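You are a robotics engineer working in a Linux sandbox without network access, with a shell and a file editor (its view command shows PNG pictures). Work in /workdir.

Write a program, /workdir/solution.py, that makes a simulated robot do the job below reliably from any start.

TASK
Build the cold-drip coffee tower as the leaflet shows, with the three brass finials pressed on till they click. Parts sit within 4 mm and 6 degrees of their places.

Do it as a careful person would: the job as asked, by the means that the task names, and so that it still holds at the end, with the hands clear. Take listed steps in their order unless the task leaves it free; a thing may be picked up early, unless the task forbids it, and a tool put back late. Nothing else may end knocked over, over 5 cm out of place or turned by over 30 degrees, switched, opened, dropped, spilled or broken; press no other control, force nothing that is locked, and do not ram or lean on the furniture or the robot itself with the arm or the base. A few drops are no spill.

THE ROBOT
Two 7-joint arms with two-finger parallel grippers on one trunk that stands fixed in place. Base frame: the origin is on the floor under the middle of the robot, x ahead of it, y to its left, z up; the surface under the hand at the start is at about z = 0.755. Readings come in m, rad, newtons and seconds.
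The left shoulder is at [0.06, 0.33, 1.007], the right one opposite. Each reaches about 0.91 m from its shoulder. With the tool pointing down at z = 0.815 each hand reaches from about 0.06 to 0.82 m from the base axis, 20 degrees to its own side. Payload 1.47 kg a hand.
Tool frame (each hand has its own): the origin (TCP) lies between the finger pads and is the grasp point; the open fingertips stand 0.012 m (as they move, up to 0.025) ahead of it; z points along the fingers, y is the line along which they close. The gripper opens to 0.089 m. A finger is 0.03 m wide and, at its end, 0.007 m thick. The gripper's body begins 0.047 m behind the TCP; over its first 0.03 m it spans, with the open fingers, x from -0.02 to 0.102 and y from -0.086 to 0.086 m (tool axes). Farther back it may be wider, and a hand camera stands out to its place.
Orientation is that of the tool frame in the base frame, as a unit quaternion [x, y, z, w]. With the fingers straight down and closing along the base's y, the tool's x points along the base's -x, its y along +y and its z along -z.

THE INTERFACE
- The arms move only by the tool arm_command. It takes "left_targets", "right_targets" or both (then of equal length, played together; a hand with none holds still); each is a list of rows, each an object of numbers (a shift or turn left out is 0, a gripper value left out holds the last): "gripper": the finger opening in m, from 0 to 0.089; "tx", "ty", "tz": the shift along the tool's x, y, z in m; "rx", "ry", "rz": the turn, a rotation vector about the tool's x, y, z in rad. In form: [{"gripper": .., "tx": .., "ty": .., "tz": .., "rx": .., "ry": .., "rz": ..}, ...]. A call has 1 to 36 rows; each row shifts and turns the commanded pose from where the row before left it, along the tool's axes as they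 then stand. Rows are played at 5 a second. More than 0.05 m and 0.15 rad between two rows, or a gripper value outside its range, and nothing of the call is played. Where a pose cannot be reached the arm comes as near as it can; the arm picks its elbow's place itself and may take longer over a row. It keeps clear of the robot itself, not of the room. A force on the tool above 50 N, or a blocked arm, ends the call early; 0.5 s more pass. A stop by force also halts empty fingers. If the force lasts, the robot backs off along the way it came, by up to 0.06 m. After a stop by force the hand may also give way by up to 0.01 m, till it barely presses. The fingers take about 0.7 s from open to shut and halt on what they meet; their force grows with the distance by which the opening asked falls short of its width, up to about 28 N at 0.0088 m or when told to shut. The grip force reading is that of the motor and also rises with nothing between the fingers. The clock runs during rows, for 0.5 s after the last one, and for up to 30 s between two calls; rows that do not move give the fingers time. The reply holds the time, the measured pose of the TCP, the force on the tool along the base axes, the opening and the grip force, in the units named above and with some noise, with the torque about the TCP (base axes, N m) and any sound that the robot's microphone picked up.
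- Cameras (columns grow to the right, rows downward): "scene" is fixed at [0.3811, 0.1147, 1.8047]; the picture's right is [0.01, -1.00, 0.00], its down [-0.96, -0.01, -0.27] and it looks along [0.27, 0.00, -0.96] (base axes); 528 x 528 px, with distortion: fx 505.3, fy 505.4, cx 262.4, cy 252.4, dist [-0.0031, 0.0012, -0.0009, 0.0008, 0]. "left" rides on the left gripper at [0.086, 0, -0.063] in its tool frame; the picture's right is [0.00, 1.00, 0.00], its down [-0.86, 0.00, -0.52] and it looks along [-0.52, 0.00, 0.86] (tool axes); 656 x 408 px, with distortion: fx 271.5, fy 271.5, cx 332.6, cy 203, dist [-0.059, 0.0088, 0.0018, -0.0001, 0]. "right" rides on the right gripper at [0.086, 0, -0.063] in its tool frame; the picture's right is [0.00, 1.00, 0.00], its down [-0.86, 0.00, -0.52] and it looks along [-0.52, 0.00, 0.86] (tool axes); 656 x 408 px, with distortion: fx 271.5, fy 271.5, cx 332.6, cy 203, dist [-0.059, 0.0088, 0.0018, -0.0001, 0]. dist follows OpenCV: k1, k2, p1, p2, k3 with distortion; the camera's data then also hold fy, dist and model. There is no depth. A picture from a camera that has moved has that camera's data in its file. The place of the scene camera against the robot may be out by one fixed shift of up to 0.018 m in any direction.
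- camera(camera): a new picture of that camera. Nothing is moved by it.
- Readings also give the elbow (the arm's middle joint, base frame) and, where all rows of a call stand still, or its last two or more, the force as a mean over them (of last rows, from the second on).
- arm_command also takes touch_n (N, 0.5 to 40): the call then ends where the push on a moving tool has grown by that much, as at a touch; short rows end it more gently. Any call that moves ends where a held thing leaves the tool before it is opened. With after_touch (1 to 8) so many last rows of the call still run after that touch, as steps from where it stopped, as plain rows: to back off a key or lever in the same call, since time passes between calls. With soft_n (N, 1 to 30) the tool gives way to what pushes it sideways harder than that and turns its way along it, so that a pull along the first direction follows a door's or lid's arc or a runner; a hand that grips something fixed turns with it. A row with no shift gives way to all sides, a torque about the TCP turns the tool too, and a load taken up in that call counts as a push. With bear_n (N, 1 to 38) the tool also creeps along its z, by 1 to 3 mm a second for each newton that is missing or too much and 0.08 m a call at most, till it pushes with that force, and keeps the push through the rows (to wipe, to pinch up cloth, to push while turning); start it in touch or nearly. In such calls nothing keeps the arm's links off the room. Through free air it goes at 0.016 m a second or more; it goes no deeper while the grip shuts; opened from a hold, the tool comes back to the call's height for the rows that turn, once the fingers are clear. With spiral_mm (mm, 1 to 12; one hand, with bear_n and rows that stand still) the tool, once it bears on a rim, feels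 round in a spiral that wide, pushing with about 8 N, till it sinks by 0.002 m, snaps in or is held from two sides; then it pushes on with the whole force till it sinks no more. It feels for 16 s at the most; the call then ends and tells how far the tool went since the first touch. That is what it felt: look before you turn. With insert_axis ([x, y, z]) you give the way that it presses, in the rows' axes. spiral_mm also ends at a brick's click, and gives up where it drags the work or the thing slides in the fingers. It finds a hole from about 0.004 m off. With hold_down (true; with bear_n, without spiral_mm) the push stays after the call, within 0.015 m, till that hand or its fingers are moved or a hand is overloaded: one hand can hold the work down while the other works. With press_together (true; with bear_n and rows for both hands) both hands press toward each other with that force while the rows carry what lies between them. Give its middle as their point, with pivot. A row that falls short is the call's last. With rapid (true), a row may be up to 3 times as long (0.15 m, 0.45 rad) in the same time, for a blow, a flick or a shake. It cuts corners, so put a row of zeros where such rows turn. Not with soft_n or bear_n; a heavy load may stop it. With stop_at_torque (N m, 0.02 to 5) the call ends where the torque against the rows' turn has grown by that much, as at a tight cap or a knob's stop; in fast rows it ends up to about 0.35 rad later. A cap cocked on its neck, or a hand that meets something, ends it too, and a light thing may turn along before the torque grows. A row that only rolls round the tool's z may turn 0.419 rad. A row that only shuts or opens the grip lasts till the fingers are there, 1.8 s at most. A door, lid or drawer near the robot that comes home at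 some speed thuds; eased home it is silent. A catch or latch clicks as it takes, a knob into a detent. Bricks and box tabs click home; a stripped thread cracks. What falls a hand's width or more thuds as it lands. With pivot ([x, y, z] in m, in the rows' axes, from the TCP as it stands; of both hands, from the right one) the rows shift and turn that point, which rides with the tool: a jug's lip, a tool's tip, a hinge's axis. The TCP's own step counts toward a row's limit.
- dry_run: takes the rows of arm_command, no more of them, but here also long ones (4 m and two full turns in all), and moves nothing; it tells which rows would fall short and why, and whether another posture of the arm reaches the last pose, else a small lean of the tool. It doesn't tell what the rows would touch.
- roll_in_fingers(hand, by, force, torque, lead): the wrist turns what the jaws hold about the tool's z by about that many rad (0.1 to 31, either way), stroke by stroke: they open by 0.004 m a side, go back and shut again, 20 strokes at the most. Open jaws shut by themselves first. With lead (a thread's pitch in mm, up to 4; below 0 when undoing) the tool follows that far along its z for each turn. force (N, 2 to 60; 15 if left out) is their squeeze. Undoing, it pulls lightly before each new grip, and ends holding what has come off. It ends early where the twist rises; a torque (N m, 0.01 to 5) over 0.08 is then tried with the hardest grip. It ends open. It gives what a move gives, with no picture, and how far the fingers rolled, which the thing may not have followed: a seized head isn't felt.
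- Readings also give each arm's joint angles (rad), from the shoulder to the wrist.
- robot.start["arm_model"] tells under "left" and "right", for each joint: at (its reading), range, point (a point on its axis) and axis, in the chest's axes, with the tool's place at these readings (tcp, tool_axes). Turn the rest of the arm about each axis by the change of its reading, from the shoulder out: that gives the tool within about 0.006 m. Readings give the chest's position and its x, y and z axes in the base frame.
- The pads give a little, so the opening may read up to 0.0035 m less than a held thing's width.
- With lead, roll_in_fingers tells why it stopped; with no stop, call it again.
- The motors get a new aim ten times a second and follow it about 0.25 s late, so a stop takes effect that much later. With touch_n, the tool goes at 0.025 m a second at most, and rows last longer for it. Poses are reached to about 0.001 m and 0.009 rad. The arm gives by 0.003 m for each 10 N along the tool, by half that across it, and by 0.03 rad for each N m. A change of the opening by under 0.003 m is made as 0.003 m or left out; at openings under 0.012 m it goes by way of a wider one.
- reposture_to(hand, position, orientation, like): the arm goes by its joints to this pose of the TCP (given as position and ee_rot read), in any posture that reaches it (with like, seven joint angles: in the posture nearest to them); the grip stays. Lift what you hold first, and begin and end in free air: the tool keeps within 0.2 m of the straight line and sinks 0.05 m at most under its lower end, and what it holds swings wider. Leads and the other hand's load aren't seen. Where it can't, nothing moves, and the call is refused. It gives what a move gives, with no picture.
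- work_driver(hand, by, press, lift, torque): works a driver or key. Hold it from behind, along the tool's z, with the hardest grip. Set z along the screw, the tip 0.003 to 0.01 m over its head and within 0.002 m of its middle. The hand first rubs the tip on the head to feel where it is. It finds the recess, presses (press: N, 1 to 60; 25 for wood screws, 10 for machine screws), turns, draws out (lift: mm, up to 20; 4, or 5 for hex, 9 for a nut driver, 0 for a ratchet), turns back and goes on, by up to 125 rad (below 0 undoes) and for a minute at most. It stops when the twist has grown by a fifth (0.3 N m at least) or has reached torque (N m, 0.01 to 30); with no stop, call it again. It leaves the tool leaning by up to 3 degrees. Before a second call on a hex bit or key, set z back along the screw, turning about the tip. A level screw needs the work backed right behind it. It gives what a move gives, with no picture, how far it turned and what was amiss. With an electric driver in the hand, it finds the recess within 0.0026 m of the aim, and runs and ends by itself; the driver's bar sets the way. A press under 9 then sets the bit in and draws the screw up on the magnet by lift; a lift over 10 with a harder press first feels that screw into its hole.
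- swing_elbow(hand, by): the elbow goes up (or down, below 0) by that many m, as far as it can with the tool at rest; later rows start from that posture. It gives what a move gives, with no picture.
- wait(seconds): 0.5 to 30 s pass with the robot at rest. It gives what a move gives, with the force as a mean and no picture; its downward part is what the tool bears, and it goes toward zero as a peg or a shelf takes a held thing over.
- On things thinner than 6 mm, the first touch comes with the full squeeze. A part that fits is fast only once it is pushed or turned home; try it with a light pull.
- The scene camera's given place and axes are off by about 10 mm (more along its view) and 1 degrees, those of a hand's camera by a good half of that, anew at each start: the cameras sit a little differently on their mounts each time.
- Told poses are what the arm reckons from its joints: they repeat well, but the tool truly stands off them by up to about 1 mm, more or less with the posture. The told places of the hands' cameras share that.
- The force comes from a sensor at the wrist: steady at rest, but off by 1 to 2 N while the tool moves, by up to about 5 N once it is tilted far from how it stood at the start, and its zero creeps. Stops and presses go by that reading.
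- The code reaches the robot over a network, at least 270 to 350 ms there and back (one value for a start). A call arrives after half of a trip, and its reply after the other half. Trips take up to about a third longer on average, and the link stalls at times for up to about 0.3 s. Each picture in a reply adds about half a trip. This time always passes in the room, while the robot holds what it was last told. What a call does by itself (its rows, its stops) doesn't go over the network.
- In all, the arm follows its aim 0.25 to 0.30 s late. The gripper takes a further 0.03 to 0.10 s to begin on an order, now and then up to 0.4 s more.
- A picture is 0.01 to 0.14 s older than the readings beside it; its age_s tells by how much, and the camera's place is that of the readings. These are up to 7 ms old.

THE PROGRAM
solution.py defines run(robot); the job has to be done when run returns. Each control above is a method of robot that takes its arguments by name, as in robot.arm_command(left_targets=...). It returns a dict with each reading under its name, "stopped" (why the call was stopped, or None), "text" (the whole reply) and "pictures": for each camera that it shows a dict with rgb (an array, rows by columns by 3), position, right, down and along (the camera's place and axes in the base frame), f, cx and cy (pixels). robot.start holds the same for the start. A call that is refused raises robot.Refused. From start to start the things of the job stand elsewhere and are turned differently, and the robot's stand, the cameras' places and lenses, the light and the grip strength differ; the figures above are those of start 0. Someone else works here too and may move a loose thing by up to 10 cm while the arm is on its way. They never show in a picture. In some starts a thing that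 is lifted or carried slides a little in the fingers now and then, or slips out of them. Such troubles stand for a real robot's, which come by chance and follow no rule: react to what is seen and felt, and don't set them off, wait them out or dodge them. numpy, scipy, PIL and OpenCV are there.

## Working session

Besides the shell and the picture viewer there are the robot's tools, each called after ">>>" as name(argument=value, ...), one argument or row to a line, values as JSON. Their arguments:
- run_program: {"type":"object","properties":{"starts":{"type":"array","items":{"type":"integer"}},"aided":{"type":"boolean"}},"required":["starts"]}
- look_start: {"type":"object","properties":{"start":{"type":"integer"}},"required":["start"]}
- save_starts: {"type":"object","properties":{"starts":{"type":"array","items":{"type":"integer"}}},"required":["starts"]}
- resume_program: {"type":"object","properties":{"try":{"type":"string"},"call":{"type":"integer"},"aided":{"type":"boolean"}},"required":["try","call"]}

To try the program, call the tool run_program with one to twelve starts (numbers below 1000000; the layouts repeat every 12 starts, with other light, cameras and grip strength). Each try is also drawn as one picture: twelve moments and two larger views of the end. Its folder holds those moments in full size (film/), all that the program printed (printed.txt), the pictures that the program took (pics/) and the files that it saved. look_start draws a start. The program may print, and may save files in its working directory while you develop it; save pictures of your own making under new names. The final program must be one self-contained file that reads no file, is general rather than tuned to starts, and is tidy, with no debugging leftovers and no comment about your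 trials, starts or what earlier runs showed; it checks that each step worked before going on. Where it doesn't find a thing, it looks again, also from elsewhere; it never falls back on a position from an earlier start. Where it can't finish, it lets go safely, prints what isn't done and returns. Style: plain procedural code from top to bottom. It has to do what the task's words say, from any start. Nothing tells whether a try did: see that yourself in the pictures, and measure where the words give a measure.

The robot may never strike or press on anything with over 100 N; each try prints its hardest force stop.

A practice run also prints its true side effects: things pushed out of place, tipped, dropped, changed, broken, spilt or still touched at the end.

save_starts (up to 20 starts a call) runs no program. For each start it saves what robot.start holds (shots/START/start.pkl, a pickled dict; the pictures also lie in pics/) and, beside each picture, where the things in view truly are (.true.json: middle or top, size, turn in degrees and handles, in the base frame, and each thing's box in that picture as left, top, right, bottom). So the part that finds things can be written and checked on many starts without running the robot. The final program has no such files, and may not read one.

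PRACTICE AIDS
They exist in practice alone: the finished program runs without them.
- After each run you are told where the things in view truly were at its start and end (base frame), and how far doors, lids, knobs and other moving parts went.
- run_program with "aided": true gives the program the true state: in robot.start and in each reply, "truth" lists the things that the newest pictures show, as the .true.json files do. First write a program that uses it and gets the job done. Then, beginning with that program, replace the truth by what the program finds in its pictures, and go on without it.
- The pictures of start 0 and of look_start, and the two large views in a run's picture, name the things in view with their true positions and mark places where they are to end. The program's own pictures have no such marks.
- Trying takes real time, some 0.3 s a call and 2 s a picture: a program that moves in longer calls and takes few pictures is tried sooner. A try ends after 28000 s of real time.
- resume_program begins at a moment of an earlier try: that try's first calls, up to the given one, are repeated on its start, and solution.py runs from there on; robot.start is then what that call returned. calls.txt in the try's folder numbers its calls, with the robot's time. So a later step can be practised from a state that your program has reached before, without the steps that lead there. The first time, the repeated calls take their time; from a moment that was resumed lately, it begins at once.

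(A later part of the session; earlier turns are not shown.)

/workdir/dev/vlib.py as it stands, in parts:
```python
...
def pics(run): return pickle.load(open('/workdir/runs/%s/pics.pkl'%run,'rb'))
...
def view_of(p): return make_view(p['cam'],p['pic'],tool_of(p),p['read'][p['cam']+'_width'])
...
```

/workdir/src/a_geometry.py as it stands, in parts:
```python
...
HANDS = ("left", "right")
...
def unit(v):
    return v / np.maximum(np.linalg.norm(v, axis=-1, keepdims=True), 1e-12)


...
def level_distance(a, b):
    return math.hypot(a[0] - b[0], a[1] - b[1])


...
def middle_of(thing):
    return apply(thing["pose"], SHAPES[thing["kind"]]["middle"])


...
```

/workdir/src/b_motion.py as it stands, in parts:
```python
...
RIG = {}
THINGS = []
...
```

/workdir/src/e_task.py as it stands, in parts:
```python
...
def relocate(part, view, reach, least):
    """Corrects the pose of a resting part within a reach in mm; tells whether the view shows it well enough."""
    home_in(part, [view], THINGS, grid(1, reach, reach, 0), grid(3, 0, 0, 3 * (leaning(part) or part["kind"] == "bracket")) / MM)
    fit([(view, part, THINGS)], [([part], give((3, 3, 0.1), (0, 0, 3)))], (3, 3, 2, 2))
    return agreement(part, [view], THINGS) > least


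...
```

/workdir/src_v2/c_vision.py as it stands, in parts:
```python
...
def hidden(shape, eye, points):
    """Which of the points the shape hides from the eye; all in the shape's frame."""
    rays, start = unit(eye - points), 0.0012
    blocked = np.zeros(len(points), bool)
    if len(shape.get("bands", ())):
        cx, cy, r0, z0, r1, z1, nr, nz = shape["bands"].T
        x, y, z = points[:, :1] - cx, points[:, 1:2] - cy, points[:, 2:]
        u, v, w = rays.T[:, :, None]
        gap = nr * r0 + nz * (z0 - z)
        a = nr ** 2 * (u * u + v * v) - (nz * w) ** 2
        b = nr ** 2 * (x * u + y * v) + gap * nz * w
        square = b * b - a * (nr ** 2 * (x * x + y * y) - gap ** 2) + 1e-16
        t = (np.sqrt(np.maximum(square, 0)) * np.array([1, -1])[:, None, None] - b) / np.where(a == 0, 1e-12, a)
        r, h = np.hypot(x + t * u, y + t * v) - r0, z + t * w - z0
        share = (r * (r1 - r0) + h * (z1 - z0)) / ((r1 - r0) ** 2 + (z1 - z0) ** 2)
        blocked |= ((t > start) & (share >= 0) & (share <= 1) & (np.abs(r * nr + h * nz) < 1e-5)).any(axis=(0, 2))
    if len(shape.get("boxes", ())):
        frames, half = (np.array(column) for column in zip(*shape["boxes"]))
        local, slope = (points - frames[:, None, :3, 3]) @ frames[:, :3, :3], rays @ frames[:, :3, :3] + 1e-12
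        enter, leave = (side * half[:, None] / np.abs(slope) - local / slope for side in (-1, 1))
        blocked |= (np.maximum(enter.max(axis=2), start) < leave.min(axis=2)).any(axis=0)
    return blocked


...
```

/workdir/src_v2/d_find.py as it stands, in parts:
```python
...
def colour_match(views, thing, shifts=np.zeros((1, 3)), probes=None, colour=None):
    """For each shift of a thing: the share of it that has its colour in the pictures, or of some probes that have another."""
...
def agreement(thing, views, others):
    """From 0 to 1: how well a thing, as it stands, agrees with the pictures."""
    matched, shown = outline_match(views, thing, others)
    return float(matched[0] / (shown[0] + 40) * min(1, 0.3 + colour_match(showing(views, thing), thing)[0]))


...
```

```bash
cd /workdir; cat src/e_task.py
```

```text
# ---------------------------------------------------------------- taking stock

# The leaflet's steps: the part, its places on the base, the height of its foot and how deep it goes on or in; in mm.
CENTRE = [(0, 0)]
STEPS = [("carafe", CENTRE, 24, 5), ("dark post", PINS, 24, 16), ("bracket", CENTRE, 124, 24), ("chamber", CENTRE, 122, 12),
         ("filter", CENTRE, 138, 52), ("pale post", PINS, 134, 14), ("bracket", CENTRE, 226, 24), ("finial", PINS, 236, 14),
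         ("nozzle", CENTRE, 214, 22), ("reservoir", CENTRE, 241, 14), ("lid", CENTRE, 320, 6)]
PARTS = [kind for kind, places, _, _ in STEPS for _ in places]
SETTING = ["tray", "tray", "base", "leaflet"]
HOLDERS = {"dark post": "peg", "pale post": "peg", "reservoir": "collar"}
TOWER = []
# Places all over the table's part within reach and all round a place, and the left hand's stances for viewing the table.
AHEAD = np.array([0.6, 0.0, TABLE])
WORKTOP, AROUND = AHEAD + grid(50, 250, 650, 0), grid(50, 150, 150, 0)
LOOKOUTS = np.array([(0.45, 0.45, 1.05, 0, 25), (0.62, 0.45, 1.03, 20, 25), (0.6, 0.2, 1.0, -70, 15),
                     (0.58, 0.06, 0.95, -25, 20), (0.54, 0.18, 1.06, -55, 50)]) * (1, 1, 1, DEG, DEG)


def among(thing, things):
    return any(thing is other for other in things)


def forget(thing):
    THINGS[:] = [other for other in THINGS if other is not thing]


def loose(kind):
    return [thing for thing in of_kind(kind) if not among(thing, TOWER)]


def lacking(kinds):
    return [kind for k, kind in enumerate(kinds) if kinds[:k].count(kind) >= len(of_kind(kind))]


def look(hand):
    return make_view(hand, RIG["robot"].camera(camera=hand)["pictures"][hand], tool(hand), float(reading(hand, "width")))


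def tour(back=0.0):
    """Views of the whole worktop from those lookouts, drawn back by some way, that are free."""
    views = []
    for hand, side in zip(HANDS, (1, -1)):
        make_way_for(hand)
        for stance in LOOKOUTS * (1, side, 1, side, 1) + (-back, 0, back, 0, 0):
            if room(hand, stance, hand_boxes(OPEN), obstacles()) > 0.03 and travel(hand, stance):
                views.append(look(hand))
        park(hand)
    return views


def views_round(place):
    """Views of a place from three sides."""
    hand, views = HANDS[int(place[1] < 0)], []
    make_way_for(hand)
    for third in THIRDS:
        over = place + 0.08 * level(outward(hand, place) + math.pi + third)
        for height in max(0.1, 0.93 - place[2]) + np.arange(4) * 0.06:
            stances = [np.array([*(over + height * UP - level(heading) * (0.05 + height * math.tan(tilt - 25 * DEG))), heading, tilt])
                       for tilt in np.array([10, 25, 40]) * DEG for heading in headings(hand, place)[::2]]
            cost, stance = best_stance(hand, stances, reading(hand, "width") + 0.02, 0, obstacles())
            if cost < 1.2:
                views += [look(hand)] if travel(hand, stance) else []
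                break
    return views


def survey():
    """Finds all things, and with them the cameras' mounts; tells whether all parts are there."""
    views = tour()
    fingers = [sight_fingers([view for view in views if view["hand"] == hand]) for hand in HANDS]
    for least, back, fallen_too in ((0.5, None, ["nozzle"]), (0.43, None, ["nozzle"]), (0.38, 0.05, PARTS)):
        views += tour(back) if back else []
        recognise(views, lacking(SETTING), WORKTOP, AHEAD, 0.38)
        recognise(views, lacking(PARTS + ["holder"]), WORKTOP, AHEAD, least, fallen_too)
        sharp = [thing for thing in THINGS if thing["kind"] not in ("tray", "leaflet")]
        fit(fingers * 3 + [(view, thing, THINGS) for thing in sharp for view in views],
            [([thing], give((3, 3, 0.2 + leaning(thing)), (0, 0, 3))) for thing in sharp], (3, 3, 2, 2, 2), MOUNT_GIVE)
        if not lacking(SETTING + PARTS + ["holder"]):
            break
    TOWER[:] = of_kind("base")
    THINGS.extend([{"kind": HOLDERS[thing["kind"]], "pose": thing["pose"]} for thing in THINGS
                   if thing["kind"] in HOLDERS and not leaning(thing)])
    return not lacking(["base"] + PARTS)


def seek(place):
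    """Looks for the parts that are lacking, first round a place and then everywhere."""
    place = np.r_[place[:2], TABLE]
    views = views_round(place)
    for part in [part for kind in set(PARTS) for part in loose(kind)]:
        near = showing(views, part)
        if outline_match(near, part, THINGS)[1][0] > 150 and agreement(part, near, THINGS) < 0.2:
            forget(part)
    recognise(views, lacking(PARTS), place + AROUND, place, 0.5, PARTS)
    for back, least in ((0.0, 0.45), (0.05, 0.38)):
        if lacking(PARTS):
            views += tour(back)
            recognise(views, lacking(PARTS), WORKTOP, place, least, PARTS)


def seek_tower():
    """Finds the base anew; all that stands on it has moved with it."""
    base, views = TOWER[0], views_round(TOWER[0]["pose"][:3, 3])
    found = standing_candidates("base", views, base["pose"][:3, 3] + AROUND, 4)
    best = max(found, key=lambda thing: thing["agreement"], default=None)
    if best and best["agreement"] > max(0.3, agreement(base, views, THINGS)):
        yaw = nearest_turn(azimuth(best["pose"][:3, 0]), azimuth(base["pose"][:3, 0]), THIRDS[1])
        move = pose(best["pose"][:3, 3], yaw * UP) @ inverse(base["pose"])
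        for thing in TOWER:
            thing["pose"] = move @ thing["pose"]


# ---------------------------------------------------------------- measuring at close range

def relocate(part, view, reach, least):
    """Corrects the pose of a resting part within a reach in mm; tells whether the view shows it well enough."""
    home_in(part, [view], THINGS, grid(1, reach, reach, 0), grid(3, 0, 0, 3 * (leaning(part) or part["kind"] == "bracket")) / MM)
    fit([(view, part, THINGS)], [([part], give((3, 3, 0.1), (0, 0, 3)))], (3, 3, 2, 2))
    return agreement(part, [view], THINGS) > least


def measure_grip(hand, part, view):
    """Finds where a held part is; it may have slid down between the fingers and, if it was taken leaning, swung."""
    heading, best = aimed(hand)[3], (-math.inf,)
    slides = apply(pose(-0.012 * UP, heading * UP), grid(0.5, 4, 0, 15))
    for swing in range(-12, 13, 3) if part["may swing"] else (0,):
        part["pose"] = tool(hand) @ pose(turn=(0, swing * DEG, 0)) @ part["grip"]
        matched, shown = outline_match([view], part, THINGS, slides)
        merit = (matched - CLUTTER * shown) / shown.max() - 2 * np.linalg.norm(slides * (3, 3, 1), axis=1) - 0.002 * abs(swing)
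        best = max(best, (merit.max(), shifted(part["pose"], slides[merit.argmax()])), key=lambda pair: pair[0])
    part["pose"] = best[1]
    play_in_grip = give((0.8, 0.3, 3), (0.2, 4 if part["may swing"] else 1.5, 0.2), heading, (tool(hand) - part["pose"])[:3, 3])
    fit([(view, part, THINGS)], [([part], play_in_grip)], (5, 4, 3, 3, 2, 2))
    part["grip"] = inverse(tool(hand)) @ part["pose"]


def measure_tower(view, seat):
    """Corrects the pose of the tower and a seat on it; tells whether the view shows the tower there."""
    near = [thing for thing in TOWER if points_of(thing)[:, 2].max() > seat["pose"][2, 3] - 0.11]
    fit([(view, thing, THINGS) for thing in near], [(TOWER + [seat], give((0.7, 0.7, 0.05), (0, 0, 0.4)))], (5, 4, 3, 2, 2))
    matched, shown = np.sum([outline_match([view], thing, THINGS) for thing in TOWER], axis=0)[:, 0]
    return matched > 0.22 * shown


def sits(hand, part, seat):
    """Looks whether a part sits straight in its seat; a crooked one stays loose, one that is not there is forgotten."""
    views = [look(hand)]
    for again in (False, True):
        views += views_round(seat["pose"][:3, 3]) if again else []
        part["pose"] = seat["pose"]
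        home_in(part, views, THINGS, grid(1, 5, 5, 0))
        fit([(view, part, THINGS) for view in views], [([part], give((2, 2, 1.5), (1, 1, 1)))], (5, 4, 3, 2, 2))
        seen, off = agreement(part, views, THINGS) > 0.25, part["pose"][:3, 3] - seat["pose"][:3, 3]
        if seen and math.hypot(*off[:2]) < 0.0035 and off[2] < max(0.004, seat["depth"] / 2) and tilt_of(part["pose"]) < 4.5 * DEG:
            part["pose"] = seat["pose"]
            return True
    if not seen:
        forget(part)
    return False


# ---------------------------------------------------------------- handling parts

# The leans, in degrees and the best first, at which a part may be set down to come to rest in a handier pose.
SET_DOWN = {"carafe": (10, 90), "dark post": (0, 90), "pale post": (0, 90), "bracket": (0,), "chamber": (5, 90), "filter": (15, 104),
            "finial": (15, 90), "nozzle": (66, 114), "reservoir": (90,), "lid": (20, 50)}
NUDGES = np.array([(0, 0), (0, 0), (1.5, 0), (-1.5, 0), (0, 1.5), (0, -1.5)]) * MM


def holds(hand, part):
    return abs(reading(hand, "width") - part["hold"][0] * MM) < 0.0045 and reading(hand, "finger_force") > 5


def let_go(hand, part):
    """Opens the fingers a little and lifts them over the part."""
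    width, floor, _ = np.array(part["hold"]) * MM
    gripping = reading(hand, "finger_force") > 5
    set_fingers(hand, max(width + 0.009, reading(hand, "width") + 0.009 * gripping))
    glide(hand, [raised(aimed(hand), SHAPES[part["kind"]]["height"] - floor + 0.02)], step=0.015, settle=3)


def pick_up(plan, least):
    """Takes a part, looking at it from above and again between the fingers; tells whether it is held."""
    part, hand, hold, (_, _, _, heading, tilt) = (plan[key] for key in ("part", "hand", "hold", "pick"))
    part.update({"hold": hold, "may swing": leaning(part)})
    if not (travel(hand, raised(plan["pick"], ABOVE), plan["opening"]) and relocate(part, look(hand), 7, least)):
        return False
    pick = grasp(part, hold, aligned(part, heading), tilt)
    glide(hand, [raised(pick, ABOVE - 0.01), pick], step=0.005, settle=3, touch_n=6)
    if tool(hand)[2, 3] > pick[2] + 0.004 or not relocate(part, look(hand), 3, least):
        return False
    pick = grasp(part, hold, aligned(part, heading), tilt)
    if level_distance(pick, aimed(hand)) > 0.0008:
        glide(hand, [np.r_[pick[:2], aimed(hand)[2], pick[3:]]])
    set_fingers(hand, hold[0] * MM - 0.01)
    part["grip"] = pose(apply(inverse(tool(hand)), pick[:3]) * (1, 0, 1)) @ inverse(tool_pose(pick)) @ squeezed(part, hold, pick[3])
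    return holds(hand, part) and glide(hand, [raised(aimed(hand), 0.025)], step=0.009) and holds(hand, part)


def lower(hand, part, seat, heading):
    """Carries a held part over a seat and lowers it till it bears on it; tells whether it got down that far."""
    depth = seat["depth"]
    for nudge in NUDGES:
        arrived = travel(hand, raised(holding_over(part, seat["pose"], heading), depth + HOVER), load=part)
        if not holds(hand, part):
            return False
        if not arrived:
            continue
        view = look(hand)
        measure_grip(hand, part, view)
        if seat.get("on tower") and not measure_tower(view, seat):
            return False
        place = holding_over(part, shifted(seat["pose"], [*nudge, 0]), heading)
        touched = not glide(hand, [raised(place, depth + 0.012), raised(place, -0.01)], step=0.003, settle=0, touch_n=4)
        if not holds(hand, part):
            return False
        if depth == 0 or touched and tool(hand)[2, 3] - place[2] < min(0.6 * depth, 0.007):
            return True
        glide(hand, [np.r_[aimed(hand)[:2], place[2] + depth + 0.012, aimed(hand)[3:]]], step=0.008)
    return False


def free_spots(part, cost):
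    """A few roomy places on the trays, as seats on which to set the part down."""
    places = np.array([apply(tray["pose"], shift) for tray in of_kind("tray") for shift in grid(20, 80, 100, 0)]).reshape(-1, 3)
    clearances = np.minimum(cKDTree(obstacles(part)[:, :2]).query(places[:, :2])[0], 0.07)
    kept = []
    for index in np.argsort(0.05 * np.linalg.norm(places - middle_of(part), axis=1) - clearances):
        if len(kept) < 5 and all(level_distance(places[index], places[other]) > 0.05 for other in kept):
            kept.append(index)
    return [{**resting(part["kind"], np.r_[places[index, :2], TRAY_FLOOR], lean * DEG), "depth": 0,
             "cost": cost + 3 * rank + 200 * max(0, SHAPES[part["kind"]]["reach"] * math.sin(lean * DEG) - clearances[index])}
            for rank, lean in enumerate(SET_DOWN[part["kind"]]) for index in kept]


def choose(kind, seat, attempt):
    """The plan for bringing the handiest part of a kind to the seat or, if all are awkward, to a free spot."""
    best, parts = (25, None), sorted(loose(kind), key=lambda part: level_distance(middle_of(part), seat["pose"][:3, 3]))
    for part in parts:
        cost, plan = plan_transfer(part, [seat], False, best[0] - 0.1)
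        best = (cost, plan) if plan else best
    for part in parts if of_kind("tray") else ():
        detour = (2.5 if leaning(part) else 10) + 0.5 * attempt
        if best[0] > detour + 1.5:
            best = cheapest(best, plan_transfer(part, free_spots(part, detour), True, best[0]))
    return best[1]


def install(kind, offset, depth):
    """Brings a part of a kind to its seat, given from the tower's base; returns the part once it sits there."""
    for attempt in range(10):
        seat = {"pose": TOWER[0]["pose"] @ pose(offset), "depth": depth, "cost": 0, "on tower": True}
        plan = choose(kind, seat, attempt)
        if not plan:
            places = [middle_of(part) for part in loose(kind)] + [seat["pose"][:3, 3]]
            THINGS[:] = [thing for thing in THINGS if not among(thing, loose(kind))]
            seek(places[0])
            continue
        part, hand = plan["part"], plan["hand"]
        last_seen = middle_of(part)
        make_way_for(hand)
        if pick_up(plan, max(0.12, 0.33 - 0.08 * attempt)):
            home = {"pose": part["pose"], "depth": 0.014}
            if not lower(hand, part, plan["goal"], plan["place"][3]) and holds(hand, part):
                lower(hand, part, home, plan["pick"][3])
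                let_go(hand, part)
                part["pose"] = home["pose"]
                seek_tower()
                continue
            last_seen = (tool(hand) @ part["grip"])[:3, 3]
        let_go(hand, part)
        if level_distance(last_seen, seat["pose"][:3, 3]) > 0.02:
            forget(part)
        elif sits(hand, part, seat):
            TOWER.append(part)
            return part
        if not among(part, THINGS):
            glide(hand, [raised(aimed(hand), max(0, 0.92 - aimed(hand)[2]))])
            seek(last_seen)
    return None


def pressing_stance(finial, heading, tilt):
    """The stance that has the shut fingertips on a finial's top: their face or, if they lean, its lowest edge."""
    top = apply(finial["pose"], SHAPES["finial"]["height"] * UP)
    back = (0.0075 if tilt < 15 * DEG else 0.0145, 0, -fingertip(0))
    return np.array([*apply(tool_pose([*top, heading, tilt]), back), heading, tilt])


def plan_press(finial):
    place, points, plans = finial["pose"][:3, 3], obstacles(finial), []
    for hand in HANDS:
        for tilt in np.arange(0, 49, 6) * DEG:
            stances = [pressing_stance(finial, heading, tilt) for heading in headings(hand, place)]
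            cost, stance = best_stance(hand, stances, 0, HOVER, points)
            plans.append((cost + 2 * tilt ** 2 + 2 * np.linalg.norm(aimed(hand)[:3] - place), hand, stance))
    return cheapest(*plans)[1:]


def press_home(finial):
    """Presses on a finial, harder step by step, till it clicks; tells whether it did."""
    for most in (38, 44):
        if RIG["clicked"]:
            break
        hand, stance = plan_press(finial)
        make_way_for(hand)
        if not travel(hand, raised(stance, HOVER), 0.0):
            continue
        unloaded, push = reading(hand, "contact_force"), np.zeros(3)
        measure_tower(look(hand), {"pose": finial["pose"]})
        stance = pressing_stance(finial, *stance[3:])
        if not glide(hand, [raised(stance, 0.015), raised(stance, -0.006)], step=0.003, settle=0, touch_n=3):
            touching = aimed(hand)
            while not RIG["clicked"] and push[2] < most and aimed(hand)[2] > touching[2] - 0.06 and tool(hand)[2, 3] > stance[2] - 0.008:
                step = np.r_[np.clip(push[:2] * 0.0001, -0.001, 0.001), -min(0.003, (most + 4 - push[2]) * 0.0003), 0, 0]
                if not glide(hand, [aimed(hand) + step], step=0.002, pressing=True):
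                    break
                push = reading(hand, "contact_force") - unloaded
            glide(hand, [touching], step=0.008, pressing=True)
        glide(hand, [raised(stance, HOVER)], step=0.01)
    return RIG["clicked"]


# ---------------------------------------------------------------- the job

def build():
    """Goes through the leaflet's steps; returns what is left undone."""
    if not survey():
        return "no step, as these were not found: " + ", ".join(lacking(["base"] + PARTS))
    for number, (kind, places, height, depth) in enumerate(STEPS):
        offsets = [np.array([*place, height]) * MM for place in places]
        for offset in sorted(offsets, key=lambda offset: -apply(TOWER[0]["pose"], offset)[0]):
            RIG["clicked"] = False
            part = install(kind, offset, depth * MM)
            later = "".join(", " + step[0] for step in STEPS[number + 1:])
            if part is None:
                return "placing the " + kind + later
            if kind == "finial" and not press_home(part):
                return "pressing a finial till it clicks" + later
    return None


def run(robot):
    RIG.update(robot=robot, now=robot.start, clicked=False)
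    THINGS.clear()
    for hand in HANDS:
        picture = robot.start["pictures"][hand]
        eye = pose(picture["position"], Rotation.from_matrix(np.transpose([picture[axis] for axis in ("right", "down", "along")])).as_rotvec())
        RIG[hand] = {"mount": inverse(tool(hand)) @ eye}
    for hand in HANDS:
        reposture(hand)
        set_fingers(hand, OPEN)
    undone = build()
    for hand in HANDS:
        park(hand)
    print("Not done: " + undone + "." if undone else "The tower is built and its three finials have clicked.")
```

```bash
cd /workdir; cat dev/trace.py; cat dev/drops.py; cat dev/s5.py; cat dev/v14.py; cat dev/vlib.py; ls runs; ls dev
```

```text
# ======== development logging
import pickle, time, traceback, builtins
LOG, PICS, BRIEF, DEV = [], [], [""], {"truth": None, "tag": "", "t0": time.time()}
np.set_printoptions(suppress=True, linewidth=220, precision=4)


def note(*a, brief=False):
    line = "%6.1f " % RIG["now"]["time"] + " ".join(str(x) for x in a)
    LOG.append(line)
    if brief:
        BRIEF.append(line)


def mm(v):
    return np.round(np.asarray(v) * 1000, 1)


def versus(part):
    if not DEV["truth"]:
        return ""
    c = [t for t in world_from_truth(DEV["truth"]) if t["kind"] == part["kind"]]
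    if not c:
        return "no truth"
    t = min(c, key=lambda t: np.linalg.norm(t["centre"] - middle_of(part)))
    d = middle_of(part) - (t["centre"] if t["tilt"] > 8 else middle_of(t))
    if np.linalg.norm(d) > .04 and part["kind"] == "finial":
        return "no truth"
    yaw = " yaw %.1f" % (nearest_turn(azimuth(part["pose"][:3, 0]) - azimuth(t["pose"][:3, 0]), 0, THIRDS[1]) / DEG) if part["kind"] in ("base", "bracket") else ""
    return "err %s tilt %.1f/%s%s" % (mm(d), tilt_of(part["pose"]) / DEG, t["tilt"], yaw)


def wrapped(name):
    def deco(f):
        inner = globals()[name]
        globals()[name] = lambda *a, **k: f(inner, *a, **k)
    return deco


@wrapped("order")
def _(inner, control, **k):
    r = inner(control, **k)
    hand = k.get("hand") or ("left" if "left_targets" in k else "right")
    now = RIG["now"]
    rows = k.get(hand + "_targets", ())
    sag = arm_posture(hand, tool(hand))[5] - reading(hand, "elbow")
    note("   ", control[:7], hand[0], len(rows) or np.round(k.get("by", 0), 3), mm(tool(hand)[:3, 3]), np.round(stance_of(tool(hand))[3:] / DEG, 1), "F", reading(hand, "contact_force"), "w", mm(reading(hand, "width")),
         reading(hand, "finger_force"), "q", reading(hand, "joint angles").round(1), "sag", mm(sag).round(), now.get("heard") or "", (now.get("stopped") or "")[:90], "" if r or now.get("stopped") else "REFUSED")
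    if "short" in now.get("text", "") or "reach" in now.get("text", ""):
        note("!! text", [l for l in now["text"].splitlines() if "short" in l or "reach" in l][0][:200], brief=True)
    if now.get("heard") and now["heard"] != "snap" or now.get("stopped") and "touch_n" not in k:
        note("!!", DEV["tag"], now.get("heard"), (now.get("stopped") or "")[:80], brief=True)
    return r


def look(hand):
    r = RIG["robot"].camera(camera=hand)
    DEV["truth"] = r.get("truth")
    if r.get("heard"):
        note("!! heard in camera call", r["heard"], brief=True)
    PICS.append(dict(tag="%d %s" % (len(PICS), DEV["tag"]), cam=hand, pic=r["pictures"][hand], truth=r.get("truth"), things=[dict(t) for t in THINGS],
                     tower=[among(t, TOWER) for t in THINGS], mount=RIG[hand]["mount"], read={k: v for k, v in RIG["now"].items() if k not in ("pictures", "text", "truth")}))
    note("  pic", len(PICS) - 1)
    return make_view(hand, r["pictures"][hand], tool(hand), float(reading(hand, "width")))


@wrapped("survey")
def _(inner):
    DEV["tag"] = "survey"
    r = inner()
    DEV["truth"] = RIG["robot"].start.get("truth")
    for t in THINGS:
        if "agreement" in t:
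            note("  ", t["kind"], mm(t["pose"][:3, 3]), "%.2f" % t["agreement"], "tilt %.0f yaw %.0f" % (tilt_of(t["pose"]) / DEG, azimuth(t["pose"][:3, 0]) / DEG), versus(t))
    note("survey", r, "pics", len(PICS), "lacking", lacking(SETTING + PARTS + ["holder"]), "real %.0f s" % (time.time() - DEV["t0"]), brief=True)
    return r


@wrapped("recognise")
def _(inner, views, wanted, *a):
    n, t0 = len(THINGS), time.time()
    inner(views, wanted, *a)
    note("recognise", len(wanted), "%.0f s" % (time.time() - t0), [(t["kind"], mm(middle_of(t)).round().tolist(), round(tilt_of(t["pose"]) / DEG), round(t["agreement"], 2)) for t in THINGS[n:]] if len(wanted) < 4 else "",
         brief=DEV["tag"] != "survey")


@wrapped("plan_transfer")
def _(inner, *a):
    r = inner(*a)
    if r[1]:
        r[1]["cost"] = r[0]
    return r


@wrapped("choose")
def _(inner, kind, seat, attempt):
    t0 = time.time()
    p = inner(kind, seat, attempt)
    DEV["tag"] = "%s#%d" % (kind, len(TOWER))
    if p:
        note("==", DEV["tag"], p["hand"], "open", mm(p["opening"]), "pick", mm(p["pick"][:3]).round(), np.round(p["pick"][3:] / DEG), "place", mm(p["place"][:3]).round(), np.round(p["place"][3:] / DEG),
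             "seat" if p["goal"] is seat else "SPOT %.0f hold %s skew %.0f" % (tilt_of(p["goal"]["pose"]) / DEG, p["hold"], skew_of(p["part"], p["pick"][3]) / DEG), "cost %.1f" % p["cost"], "%.1f s" % (time.time() - t0),
             brief=leaning(p["part"]) or p["goal"] is not seat)
    else:
        note("!! no plan", DEV["tag"], brief=True)
    return p


@wrapped("relocate")
def _(inner, part, view, reach, least):
    before = part["pose"]
    r = inner(part, view, reach, least)
    note("  relocate", r, "a %.2f" % agreement(part, [view], THINGS), "moved", mm(part["pose"][:3, 3] - before[:3, 3]), versus(part))
    if not r:
        note("!!", DEV["tag"], "not there, a %.2f" % agreement(part, [view], THINGS), versus(part), brief=True)
    return r


@wrapped("measure_grip")
def _(inner, hand, part, view):
    before = tool(hand) @ part["grip"]
    inner(hand, part, view)
    d = part["pose"][:3, 3] - before[:3, 3]
    note("  grip", DEV["tag"], "a %.2f" % agreement(part, [view], THINGS), "slid", mm(d), versus(part), brief=np.linalg.norm(d) > .006)


@wrapped("measure_tower")
def _(inner, view, seat):
    before = seat["pose"]
    r = inner(view, seat)
    m, s = np.sum([outline_match([view], thing, THINGS) for thing in TOWER], axis=0)[:, 0]
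    note("  tower", r, "a %.2f" % (m / s), "seat moved", mm(seat["pose"][:3, 3] - before[:3, 3]), versus(TOWER[0]), brief=not r)
    return r


@wrapped("lower")
def _(inner, hand, part, seat, heading):
    n = len(PICS)
    r = inner(hand, part, seat, heading)
    note("  lower", DEV["tag"], r, "tries", len(PICS) - n, "foot-seat", mm((tool(hand) @ part["grip"] - seat["pose"])[:3, 3]), brief=not r or len(PICS) - n > 1)
    return r


@wrapped("sits")
def _(inner, hand, part, seat):
    n, keep = len(PICS), []
    global agreement
    plain = agreement
    def spy(thing, views, others):
        a = plain(thing, views, others)
        keep.append("a %.2f off %s tilt %.1f" % (a, mm((thing["pose"] - seat["pose"])[:3, 3]), tilt_of(thing["pose"]) / DEG))
        return a
    agreement = spy
    r = inner(hand, part, seat)
    agreement = plain
    note("  sits", DEV["tag"], r, keep, versus(part), brief=not r or len(PICS) - n > 1)
    return r


@wrapped("press_home")
def _(inner, finial):
    n = len(LOG)
    r = inner(finial)
    note("  press", r, "calls", len(LOG) - n, brief=not r)
    return r


def run(robot, inner=run):
    try:
        inner(robot)
    except Exception:
        BRIEF.append(traceback.format_exc()[-900:])
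    finally:
        pickle.dump(PICS, open("pics.pkl", "wb"))
        open("log.txt", "w").write("\n".join(LOG) + "\n")
        open("brief.txt", "w").write("\n".join(BRIEF) + "\n")
        print("" if len(BRIEF[-1]) < 400 else BRIEF[-1])
        print("real %.0f s" % (time.time() - DEV["t0"]))


# ======== practice: let parts fall on the way
DROP = {"done": set(), "row": None, "rng": None, "first": 0}


@wrapped("travel")
def _(inner, hand, goal, opening=None, load=None):
    if DROP["rng"] is None:
        DROP["rng"] = np.random.default_rng(int(RIG["robot"].start["pictures"]["left"]["rgb"].sum()))
        DROP["first"] = DROP["rng"].choice([0, 5, 11])
    if load is not None and len(TOWER) not in DROP["done"]:
        DROP["done"].add(len(TOWER))
        if len(TOWER) > DROP["first"] and DROP["rng"].random() < 0.7:
            DROP["row"] = DROP["rng"].random()
    return inner(hand, goal, opening, load)


@wrapped("play")
def _(inner, hand, rows, **k):
    if DROP["row"] is None:
        return inner(hand, rows, **k)
    share, DROP["row"] = DROP["row"], None
    at = int(1 + share ** 2 * max(1, len(rows) - 9))
    rows = [dict(row) for row in rows[:at + 2]]
    rows[at]["gripper"] = float(reading(hand, "width")) + 0.005
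    inner(hand, rows)
    note("DROP", DEV["tag"], "row", at, mm(tool(hand)[:3, 3]).round(), brief=True)
    return False
"every local seek of the given runs, offline"
from vlib import *
import re
sel=[int(a) for a in sys.argv[1:] if a.isdigit()]
for run in [a for a in sys.argv[1:] if not a.isdigit()]:
    P=pics(run); log=open('/workdir/runs/%s/log.txt'%run).read().splitlines()
    times=[]; armed=False
    for l in log:
        if 'DROP' in l or 'left the tool' in l or 'not there' in l: armed=True
        elif 'recognise' in l and armed: times.append(float(l.split()[0])); armed=False
    for when in times:
        if len(sel) and int(when) not in sel: continue
        k=max(i for i,p in enumerate(P) if p['read']['time']<=when+.06); S=[p for p in P[k-2:k+1] if p['cam']==P[k]['cam']]
        for h in HANDS: RIG[h]={'mount':[q for q in P if q['cam']==h][-1]['mount']}
        THINGS[:]=S[-1]['things']; V=[view_of(p) for p in S]; want=lacking(PARTS)
        if not want: continue
        place=np.mean([apply(camera(v),[0,0,(camera(v)[2,3]-TABLE)/-camera(v)[2,2]]) for v in V],axis=0); place[2]=TABLE
        n=len(THINGS); t0=time.time(); out=[]
        for kind in set(want):
            C=[c for c in standing_candidates(kind,V,place+AROUND,4)+fallen_candidates(kind,V,place+AROUND,5) if not any(collides(c,o) for o in THINGS)]
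            W=[t for p in S for t in world_from_truth(p['truth']) if t['kind']==kind]
            C.sort(key=lambda c:-c['agreement'])
            for c in C[:1]+[c for c in C if np.linalg.norm(middle_of(c)-middle_of(C[0]))>.02 or c['pose'][:3,2]@C[0]['pose'][:3,2]<.9][:1]:
                t=min(W,key=lambda t:np.linalg.norm(t['centre']-middle_of(c))) if W else None
                out.append('%.2f tilt %.0f/%s err %s'%(c['agreement'],tilt_of(c['pose'])/DEG,t and t['tilt'],t and np.round((middle_of(c)-t['centre'])*1000)))
            if C: pickle.dump((THINGS+C[:1],P[k]['tower']),open('/tmp/ev_%s_%d.pkl'%(run[9:],when),'wb'))
        print(run[4:],when,want,'%.0fs'%(time.time()-t0),' | '.join(out),flush=True)
"pictures of a run with the believed things drawn in: RUN k k k ..."
from vlib import *
ims=[]; args=sys.argv[1:]
for a in args:
    if not a.isdigit(): P=pics(a); continue
    p=P[int(a)]
    for h in HANDS: RIG[h]={'mount':[q for q in P if q['cam']==h][-1]['mount']}
    im=draw(view_of(p),[t for t in p['things'] if t['kind'] not in('tray','leaflet','peg','collar')] if not os.environ.get('RAW') else [p['things'][0]][:0]+[],p['things'],scale=1) if not os.environ.get('RAW') else view_of(p)['rgb'].copy()
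    cv2.putText(im,p['tag'],(5,15),0,.5,(255,0,0),1); ims.append(im)
while len(ims)%2: ims.append(ims[0]*0)
cv2.imwrite('/workdir/v/ev.png',np.vstack([np.hstack(ims[i:i+2]) for i in range(0,len(ims),2)])[:,:,::-1])
import sys; sys.path.insert(0,'/workdir/dev')
from common import *
import cv2, os
from view import sheet
from scipy.spatial.transform import Rotation as Rot
G=load('src/a_geometry.py','src/b_motion.py','src/c_vision.py','src/d_find.py','src/e_task.py','dev/truthlib.py')
globals().update({k:v for k,v in G.items() if not k.startswith('__')})
RUNS=sorted(os.path.basename(r) for r in glob.glob('/workdir/runs/00[567]*'))
def pics(run): return pickle.load(open('/workdir/runs/%s/pics.pkl'%run,'rb'))
def tool_of(p):
    h=p['cam']; return pose(p['read'][h+'_position'],Rot.from_quat(p['read'][h+'_ee_rot']).as_rotvec())
def told(pic):
    T=np.eye(4); T[:3,:3]=np.array([pic['right'],pic['down'],pic['along']]).T; T[:3,3]=pic['position']
    U,_,V=np.linalg.svd(T[:3,:3]); T[:3,:3]=U@V
    return T
def nominal(P,h):
    p=[p for p in P if p['cam']==h][0]; return inverse(tool_of(p))@told(p['pic'])
def view_of(p): return make_view(p['cam'],p['pic'],tool_of(p),p['read'][p['cam']+'_width'])
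def draw(view,things,others=(),scale=2,crop=None):
    im=cv2.resize((255*(view['rgb']/255.)**0.8).astype(np.uint8),None,fx=scale,fy=scale,interpolation=cv2.INTER_CUBIC)
    allp=[]
    for t in things:
        px=sight(view,t,others)[1]; allp.append(px)
        for u in (px+.5)*scale-.5: cv2.circle(im,tuple(int(round(v*16)) for v in u),12,(0,255,0),-1,cv2.LINE_AA,4)
    if crop and len(np.vstack(allp)):
        a=np.vstack(allp); c=((a.min(0)+a.max(0))/2*scale).astype(int)
        im=np.pad(im,((crop,crop),(crop,crop),(0,0)))[c[1]+crop//2:c[1]+crop//2+crop,c[0]+crop//2:c[0]+crop//2+crop]
    return im
def twist(A,B):
    D=inverse(A)@B; return np.r_[D[:3,3]*1000,turn_between(A,B)/DEG]
NOM=pose((0.086,0,-0.063)); NOM[:3,:3]=[[0,-.8556,-.5177],[1,0,0],[0,-.5177,.8556]]
NOM[:3,:3]=Rot.from_matrix(NOM[:3,:3]).as_matrix()
def scene_at(p, W0=None):
    "true things in this picture, upright only"
    return [t for t in world_from_truth(p['truth']) if t['tilt']<=1]
def plane(view,o,u,v,ur,vr,ppm=4,step=10):
    a=np.arange(ur[0],ur[1],1/ppm); b=np.arange(vr[1],vr[0],-1/ppm)
    pts=np.array(o)+(a[None,:,None]*np.array(u)+b[:,None,None]*np.array(v))/1000
    uv=pixels_of(view,apply(inverse(camera(view)),pts)).astype(np.float32)
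    im=cv2.remap(view['rgb'],uv,None,cv2.INTER_CUBIC); g=im.copy()
    for t in range(-500,500,step):
        X=int((t-ur[0])*ppm); Y=int((vr[1]-t)*ppm)
        cv2.line(g,(X,0),(X,im.shape[0]),(0,200,0),1); cv2.line(g,(0,Y),(im.shape[1],Y),(0,200,0),1)
    im=cv2.addWeighted(im,.75,g,.25,0)
    for t in range(-500,500,2*step):
        cv2.putText(im,str(t),(int((t-ur[0])*ppm)+2,im.shape[0]-4),0,.4,(0,0,255),1); cv2.putText(im,str(t),(2,int((vr[1]-t)*ppm)-2),0,.4,(0,0,255),1)
    return im
002_start1
003_start2
004_start2
005_start2
006_start0
006_start1
006_start4
006_start5
007_start10
007_start11
007_start14
007_start15
007_start16
007_start22
007_start25
007_start3
007_start6
007_start7
007_start8
007_start9
008_start0
008_start10
008_start25
008_start3
009_start100
009_start101
009_start102
009_start103
009_start104
009_start105
010_start204
010_start205
010_start206
010_start207
010_start208
010_start209
010_start210
010_start211
010_start212
010_start213
010_start214
010_start215
011_start214
aided1.py
ba0.py
build.sh
cal.py
col.py
common.py
drops.py
e1.py
e2.py
fing.py
fing2.py
g1.py
hough.py
l1.py
lib0.py
meas.py
mock.py
mock2.py
mounts.pkl
mounts_f.pkl
p1.py
p2.py
p3.py
p4.py
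p5.py
plan1.py
prof.py
s1.py
s2.py
s3.py
s4.py
s5.py
s6.py
s7.py
show.py
t1.py
t2.py
t3.py
t4.py
t5.py
trace.py
truthlib.py
v1.py
v10.py
v11.py
v12.py
v13.py
v14.py
v2.py
v3.py
v4.py
v5.py
v6.py
v7.py
v8.py
v9.py
v9r.py
view.py
vlib.py
```

```bash
cd /workdir; cp -r src src_v3; python - <<'E'
import re
s=open('src/c_vision.py').read()
s=s.replace('''    rays, start = unit(eye - points), 0.0012
''','''    rays, start, end = unit(eye - points), 0.0012, np.linalg.norm(eye - points, axis=1)
''')
s=s.replace("blocked |= ((t > start) & (share >= 0) & (share <= 1) & (np.abs(r * nr + h * nz) < 1e-5)).any(axis=(0, 2))",
"blocked |= ((t > start) & (t < end[:, None]) & (share >= 0) & (share <= 1) & (np.abs(r * nr + h * nz) < 1e-5)).any(axis=(0, 2))")
s=s.replace("blocked |= (np.maximum(enter.max(axis=2), start) < leave.min(axis=2)).any(axis=0)",
"blocked |= (np.maximum(enter.max(axis=2), start) < np.minimum(leave.min(axis=2), end)).any(axis=0)")
open('src/c_vision.py','w').write(s)
E
diff src/c_vision.py src_v3/c_vision.py; cat runs/010_start204/brief.txt | cut -c1-220; cat runs/010_start209/brief.txt | cut -c1-220;  cat runs/010_start212/brief.txt | cut -c1-220
```

```text
35c35
<     rays, start, end = unit(eye - points), 0.0012, np.linalg.norm(eye - points, axis=1)
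---
>     rays, start = unit(eye - points), 0.0012
48c48
<         blocked |= ((t > start) & (t < end[:, None]) & (share >= 0) & (share <= 1) & (np.abs(r * nr + h * nz) < 1e-5)).any(axis=(0, 2))
---
>         blocked |= ((t > start) & (share >= 0) & (share <= 1) & (np.abs(r * nr + h * nz) < 1e-5)).any(axis=(0, 2))
53c53
<         blocked |= (np.maximum(enter.max(axis=2), start) < np.minimum(leave.min(axis=2), end)).any(axis=0)
---
>         blocked |= (np.maximum(enter.max(axis=2), start) < leave.min(axis=2)).any(axis=0)

 124.3 survey True pics 20 lacking [] real 1184 s
 403.6 !! pale post#8 not there, a 0.23 
 422.2 recognise 1 8 s []
 470.2 recognise 1 24 s [('pale post', [739.0, 284.0, 818.0], 0, 0.59)]
 503.9 !! pale post#8 not there, a 0.22 
 519.4 recognise 1 2 s []
 572.6 recognise 1 28 s [('pale post', [740.0, 284.0, 818.0], 0, np.float64(0.57))]
 760.1 !! finial#12 thud stopped in row 8 (right hand): the held thing left the tool; the commanded pose 
 760.1   lower finial#12 False tries 0 foot-seat [ -94.1 -214.9  -21.2]
 774.7 recognise 1 6 s []
 821.7 recognise 1 8 s []
 872.3 recognise 1 12 s [('finial', [628.0, -177.0, 769.0], 78, 0.39)]
 969.0 !! finial#13 not there, a 0.32 
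 984.7 recognise 1 2 s [('finial', [632.0, -208.0, 773.0], 0, 0.62)]
1055.7 == finial#14 right open 39.0 pick [ 629. -166.  786.] [ 84. -12.] place [ 630.   46. 1018.] [-38.  66.] seat cost 1.6 1.0 s
1069.9 !! finial#14 not there, a 0.00 
1085.4 recognise 1 2 s []
1131.4 recognise 1 8 s []
1181.6 recognise 1 11 s [('finial', [628.0, -177.0, 770.0], 90, 0.47)]
1181.6 == finial#14 right open 39.0 pick [ 629. -166.  789.] [ 86. -12.] place [ 645.   19. 1014.] [102.  78.] seat cost 2.5 0.6 s
1202.3 !! finial#14 not there, a 0.00 
1217.8 recognise 1 2 s []
1264.0 recognise 1 8 s []
1314.2 recognise 1 10 s [('finial', [628.0, -176.0, 770.0], 90, 0.46)]
1314.2 == finial#14 right open 39.0 pick [ 629. -166.  789.] [ 85. -12.] place [ 645.   20. 1015.] [102.  78.] seat cost 2.5 0.6 s
1334.7 !! finial#14 not there, a 0.00 
1350.3 recognise 1 2 s []
1396.3 recognise 1 8 s []
1446.7 recognise 1 11 s [('finial', [628.0, -176.0, 770.0], 90, 0.47)]
1446.7 == finial#14 right open 39.0 pick [ 629. -166.  789.] [ 86. -12.] place [ 645.   19. 1014.] [102.  78.] seat cost 2.5 0.6 s
1467.1 !! finial#14 not there, a 0.00 
1482.7 recognise 1 2 s []
1528.7 recognise 1 8 s []
1578.3 recognise 1 10 s [('finial', [628.0, -176.0, 770.0], 90, 0.47)]
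1578.3 == finial#14 right open 39.0 pick [ 629. -166.  789.] [ 85. -12.] place [ 645.   19. 1014.] [102.  78.] seat cost 2.5 0.5 s
1597.9 !! finial#14 not there, a 0.00 
1613.4 recognise 1 2 s []
1659.2 recognise 1 9 s []
1710.2 recognise 1 12 s [('finial', [628.0, -177.0, 770.0], 90, 0.46)]
1710.2 == finial#14 right open 39.0 pick [ 629. -166.  789.] [ 86. -12.] place [ 645.   20. 1015.] [102.  78.] seat cost 2.5 0.6 s
1731.8 !! finial#14 not there, a 0.00 
1747.4 recognise 1 3 s []
1794.2 recognise 1 8 s []
1844.5 recognise 1 11 s [('finial', [628.0, -176.0, 770.0], 90, 0.46)]
1844.5 == finial#14 right open 39.0 pick [ 629. -166.  789.] [ 85. -12.] place [ 645.   20. 1015.] [102.  78.] seat cost 2.4 0.6 s
1865.7 !! finial#14 not there, a 0.00 
1881.1 recognise 1 2 s []
1927.0 recognise 1 9 s []
1977.8 recognise 1 12 s [('finial', [628.0, -177.0, 770.0], 90, 0.46)]
1977.8 == finial#14 right open 39.0 pick [ 629. -166.  789.] [ 85. -12.] place [ 645.   20. 1015.] [102.  78.] seat cost 2.5 0.7 s
1999.5 !! finial#14 not there, a 0.00 
2015.1 recognise 1 2 s []
2061.3 recognise 1 8 s []
2111.6 recognise 1 11 s [('finial', [628.0, -176.0, 770.0], 90, 0.45)]
2111.6 == finial#14 right open 39.0 pick [ 629. -166.  789.] [ 86. -12.] place [ 645.   19. 1014.] [102.  78.] seat cost 2.5 0.6 s
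2132.0 !! finial#14 not there, a 0.00 
2147.5 recognise 1 2 s []
2193.2 recognise 1 8 s []
2243.1 recognise 1 10 s [('finial', [628.0, -177.0, 770.0], 90, 0.46)]
2243.1 == finial#14 right open 39.0 pick [ 629. -166.  789.] [ 85. -12.] place [ 645.   19. 1014.] [102.  78.] seat cost 2.5 0.6 s
2263.3 !! finial#14 not there, a 0.00 
2278.8 recognise 1 2 s []
2324.6 recognise 1 8 s []
2374.8 recognise 1 10 s [('finial', [628.0, -177.0, 770.0], 89, 0.47)]

  50.1 survey True pics 10 lacking [] real 695 s
 328.1 !! pale post#8 None stopped in row 5 (left hand): the held thing left the tool; the commanded pose i
 328.1   lower pale post#8 False tries 0 foot-seat [  4.4 176.1   1.1]
 342.6 recognise 1 59 s [('pale post', [659.0, 85.0, 767.0], 90, np.float64(0.68))]
 389.6 !! pale post#8 thud stopped in row 9 (left hand): the held thing left the tool; the commanded pose i
 389.6   lower pale post#8 False tries 0 foot-seat [  6.3 143.9   7.3]
 407.4 recognise 1 58 s [('pale post', [695.0, 165.0, 822.0], 22, np.float64(0.58))]
 407.4 == pale post#8 left open 42.0 pick [702. 162. 852.] [-18.   6.] place [666. -26. 978.] [-30.  28.] seat cost 0.1 23.2 s
 501.6 == pale post#10 left open 42.0 pick [698.  98. 781.] [-162.    0.] place [502. 247. 786.] [-12.   0.] SPOT 90 hold (22, -4, 16) skew -0 cost 9.6 104.5 s
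 576.6 !! text left hand out of reach, approached as far as the arm can: row 6 (row 6: joint 4 at its end (1 is at the shoulder); short by 0.019 m and 0.07 rad)
 577.8 !! text left hand out of reach, approached as far as the arm can: row 1
 588.0 recognise 1 26 s [('pale post', [544.0, 238.0, 771.0], 90, np.float64(0.65))]
 588.0 == pale post#10 left open 42.0 pick [569. 233. 790.] [-12. -24.] place [551. -86. 973.] [31. 66.] seat cost 1.0 2.1 s
 614.4 !! pale post#10 not there, a 0.00 
 636.9 recognise 1 17 s [('pale post', [543.0, 239.0, 770.0], 90, np.float64(0.54))]
 636.9 == pale post#10 left open 42.0 pick [568. 234. 789.] [-12. -24.] place [551. -86. 973.] [31. 66.] seat cost 1.0 0.5 s
 662.6 !! pale post#10 not there, a 0.01 
 677.2 recognise 1 18 s [('pale post', [543.0, 239.0, 771.0], 90, np.float64(0.55))]
 677.2 == pale post#10 left open 42.0 pick [569. 234. 790.] [-12. -24.] place [551. -86. 973.] [31. 66.] seat cost 1.0 0.5 s
 703.3 !! pale post#10 not there, a 0.00 
 717.9 recognise 1 35 s [('pale post', [543.0, 239.0, 771.0], 90, np.float64(0.54))]
 717.9 == pale post#10 left open 42.0 pick [569. 234. 790.] [-12. -24.] place [551. -86. 973.] [31. 66.] seat cost 1.0 0.5 s
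 745.9 !! pale post#10 not there, a 0.00 
 760.5 recognise 1 28 s [('pale post', [543.0, 239.0, 771.0], 90, np.float64(0.56))]
 760.5 == pale post#10 left open 42.0 pick [569. 234. 790.] [-12. -24.] place [551. -86. 973.] [31. 66.] seat cost 1.0 0.9 s
 788.4 !! pale post#10 not there, a 0.00 
 803.1 recognise 1 31 s [('pale post', [543.0, 239.0, 770.0], 90, np.float64(0.54))]
 803.1 == pale post#10 left open 42.0 pick [569. 234. 789.] [-12. -24.] place [551. -86. 973.] [31. 66.] seat cost 1.0 0.6 s
 830.6 !! pale post#10 not there, a 0.00 
 845.2 recognise 1 18 s [('pale post', [543.0, 239.0, 770.0], 90, np.float64(0.55))]
 845.2 == pale post#10 left open 42.0 pick [569. 234. 789.] [-12. -24.] place [551. -86. 973.] [31. 66.] seat cost 1.0 0.6 s
 871.0 !! pale post#10 not there, a 0.00 
 885.5 recognise 1 20 s [('pale post', [543.0, 239.0, 771.0], 90, np.float64(0.55))]
 885.5 == pale post#10 left open 42.0 pick [569. 233. 790.] [-12. -24.] place [551. -86. 973.] [31. 66.] seat cost 1.0 0.6 s
 912.0 !! pale post#10 not there, a 0.01 
 926.5 recognise 1 16 s [('pale post', [543.0, 239.0, 771.0], 90, np.float64(0.57))]
 926.5 == pale post#10 left open 42.0 pick [569. 234. 790.] [-12. -24.] place [551. -86. 973.] [31. 66.] seat cost 1.0 0.6 s
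 951.6 !! pale post#10 not there, a 0.00 
 966.2 recognise 1 17 s [('pale post', [543.0, 239.0, 771.0], 90, np.float64(0.55))]

  50.0 survey True pics 10 lacking [] real 723 s
  96.4 !! carafe#1 None stopped in row 10 (right hand): the held thing left the tool; the commanded pose
  96.4   lower carafe#1 False tries 0 foot-seat [-6.5  7.3 38.5]
```

```bash
cd /workdir; grep -n -B3 "not there" runs/010_start204/log.txt | grep -E "pic|not there" | head -12; grep -n -B3 "not there" runs/010_start209/log.txt | grep -E "pic|not there" | head -4; cat dev/s3.py; for r in runs/010_*; do echo $r $(grep survey $r/brief.txt); done
```

```text
226- 403.6   pic 49
228: 403.6 !! pale post#8 not there, a 0.23 
270- 503.9   pic 64
272: 503.9 !! pale post#8 not there, a 0.22 
500- 969.0   pic 123
502: 969.0 !! finial#13 not there, a 0.32 
554-1069.9   pic 133
556:1069.9 !! finial#14 not there, a 0.00 
618-1202.3   pic 157
620:1202.3 !! finial#14 not there, a 0.00 
682-1334.7   pic 181
684:1334.7 !! finial#14 not there, a 0.00 
312- 614.4   pic 62
314: 614.4 !! pale post#10 not there, a 0.00 
332- 662.6   pic 67
334: 662.6 !! pale post#10 not there, a 0.01 
"survey offline, then the best false candidates of each kind"
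from vlib import *
run=sys.argv[1]; P=pics(run); S=[p for p in P if 'survey' in p['tag']]
for h in HANDS: RIG[h]={'mount':nominal(P,h)}
V=[view_of(q) for q in S]; tours=[V[:10],V[10:]]
G['tour']=lambda back=0: (print('tour',back),tours.pop(0))[1]
t0=time.time(); inner=G['recognise']
def rec(views,wanted,*a):
    inner(views,wanted,*a); print('  rec',len(wanted),a[2],'left',lacking(SETTING+PARTS+['holder']) if len(wanted)!=4 else '','%.0f s'%(time.time()-t0))
G['recognise']=rec
print(run,survey())
pickle.dump((THINGS,{h:RIG[h]['mount'] for h in HANDS}),open('/tmp/sw_%s.pkl'%run,'wb'))
V=V[:10]
ring=np.array([0.007*level(a) for a in np.arange(8)*math.pi/4]+[0.014*level(a+.4) for a in np.arange(8)*math.pi/4])
def base(t):
    m,s=outline_match(V,t,THINGS,ring); return np.median(m/s)
print('true',[(t['kind'][:6],round(t['agreement'],2),round(agreement(t,V,THINGS),2),round(base(t),2)) for t in THINGS if 'agreement' in t])
if len(sys.argv)>2:
  for kind in dict.fromkeys(PARTS):
    for lying in (False,True):
        if lying and kind not in FALLEN: continue
        c=[t for t in candidates(kind,V,*WORKTOP,lying,5) if not any(collides(t,o) for o in THINGS)]
        print('false',kind,lying,[(np.round(middle_of(t)*1000)[:2].tolist(),round(t['agreement'],2),round(base(t),2)) for t in sorted(c,key=lambda t:-t['agreement'])[:2]])
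runs/010_start204 124.3 survey True pics 20 lacking [] real 1184 s
runs/010_start205 50.0 survey True pics 10 lacking [] real 694 s
runs/010_start206 49.3 survey True pics 10 lacking [] real 679 s
runs/010_start207 52.9 survey True pics 10 lacking [] real 728 s
runs/010_start208 124.9 survey True pics 20 lacking [] real 835 s
runs/010_start209 50.1 survey True pics 10 lacking [] real 695 s
runs/010_start210 48.5 survey True pics 10 lacking [] real 711 s
runs/010_start211 47.9 survey True pics 10 lacking [] real 708 s
runs/010_start212 50.0 survey True pics 10 lacking [] real 723 s
runs/010_start213 50.0 survey True pics 10 lacking [] real 722 s
runs/010_start214 120.2 survey True pics 20 lacking [] real 1565 s
runs/010_start215 51.2 survey True pics 10 lacking [] real 767 s
```

```bash
cd /workdir/dev; cat > r1.py <<'E'
"relocate offline: RUN k k k"
from vlib import *
for a in sys.argv[1:]:
    if not a.isdigit(): P=pics(a); run=a; continue
    p=P[int(a)]
    for h in HANDS: RIG[h]={'mount':[q for q in P if q['cam']==h][-1]['mount']}
    THINGS[:]=[dict(t) for t in p['things']]
    kind=p['tag'].split(' ',1)[1].split('#')[0]
    v=view_of(p)
    part=min([t for t,tw in zip(THINGS,p['tower']) if t['kind']==kind and not tw],key=lambda t:level_distance(middle_of(t),v['tool'][:3,3]))
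    b=part['pose']; relocate(part,v,7,0.3)
    print(run,a,kind,'a %.2f'%agreement(part,[v],THINGS),'colour %.2f'%colour_match([v],part)[0],np.round((part['pose']-b)[:3,3]*1000,1))
E
export OMP_NUM_THREADS=1; python r1.py 010_start204 49 64 123 133 157 010_start209 62 67; python v14.py 010_start204 49 123 157 010_start209 62
```

```text
010_start204 49 pale post a 0.23 colour 0.10 [ 0.2 -0.2  0. ]
010_start204 64 pale post a 0.22 colour 0.07 [0.1 0.1 0. ]
010_start204 123 finial a 0.32 colour 0.80 [-0.6  0.9 -0. ]
010_start204 133 finial a 0.38 colour 0.70 [-1.2 -4.5 -0. ]
010_start204 157 finial a 0.52 colour 0.93 [-0.4  1.7  0. ]
010_start209 62 pale post a 0.63 colour 0.87 [ 0.3 -0.4  0. ]
010_start209 67 pale post a 0.51 colour 0.93 [0.1 0.2 0.1]
```

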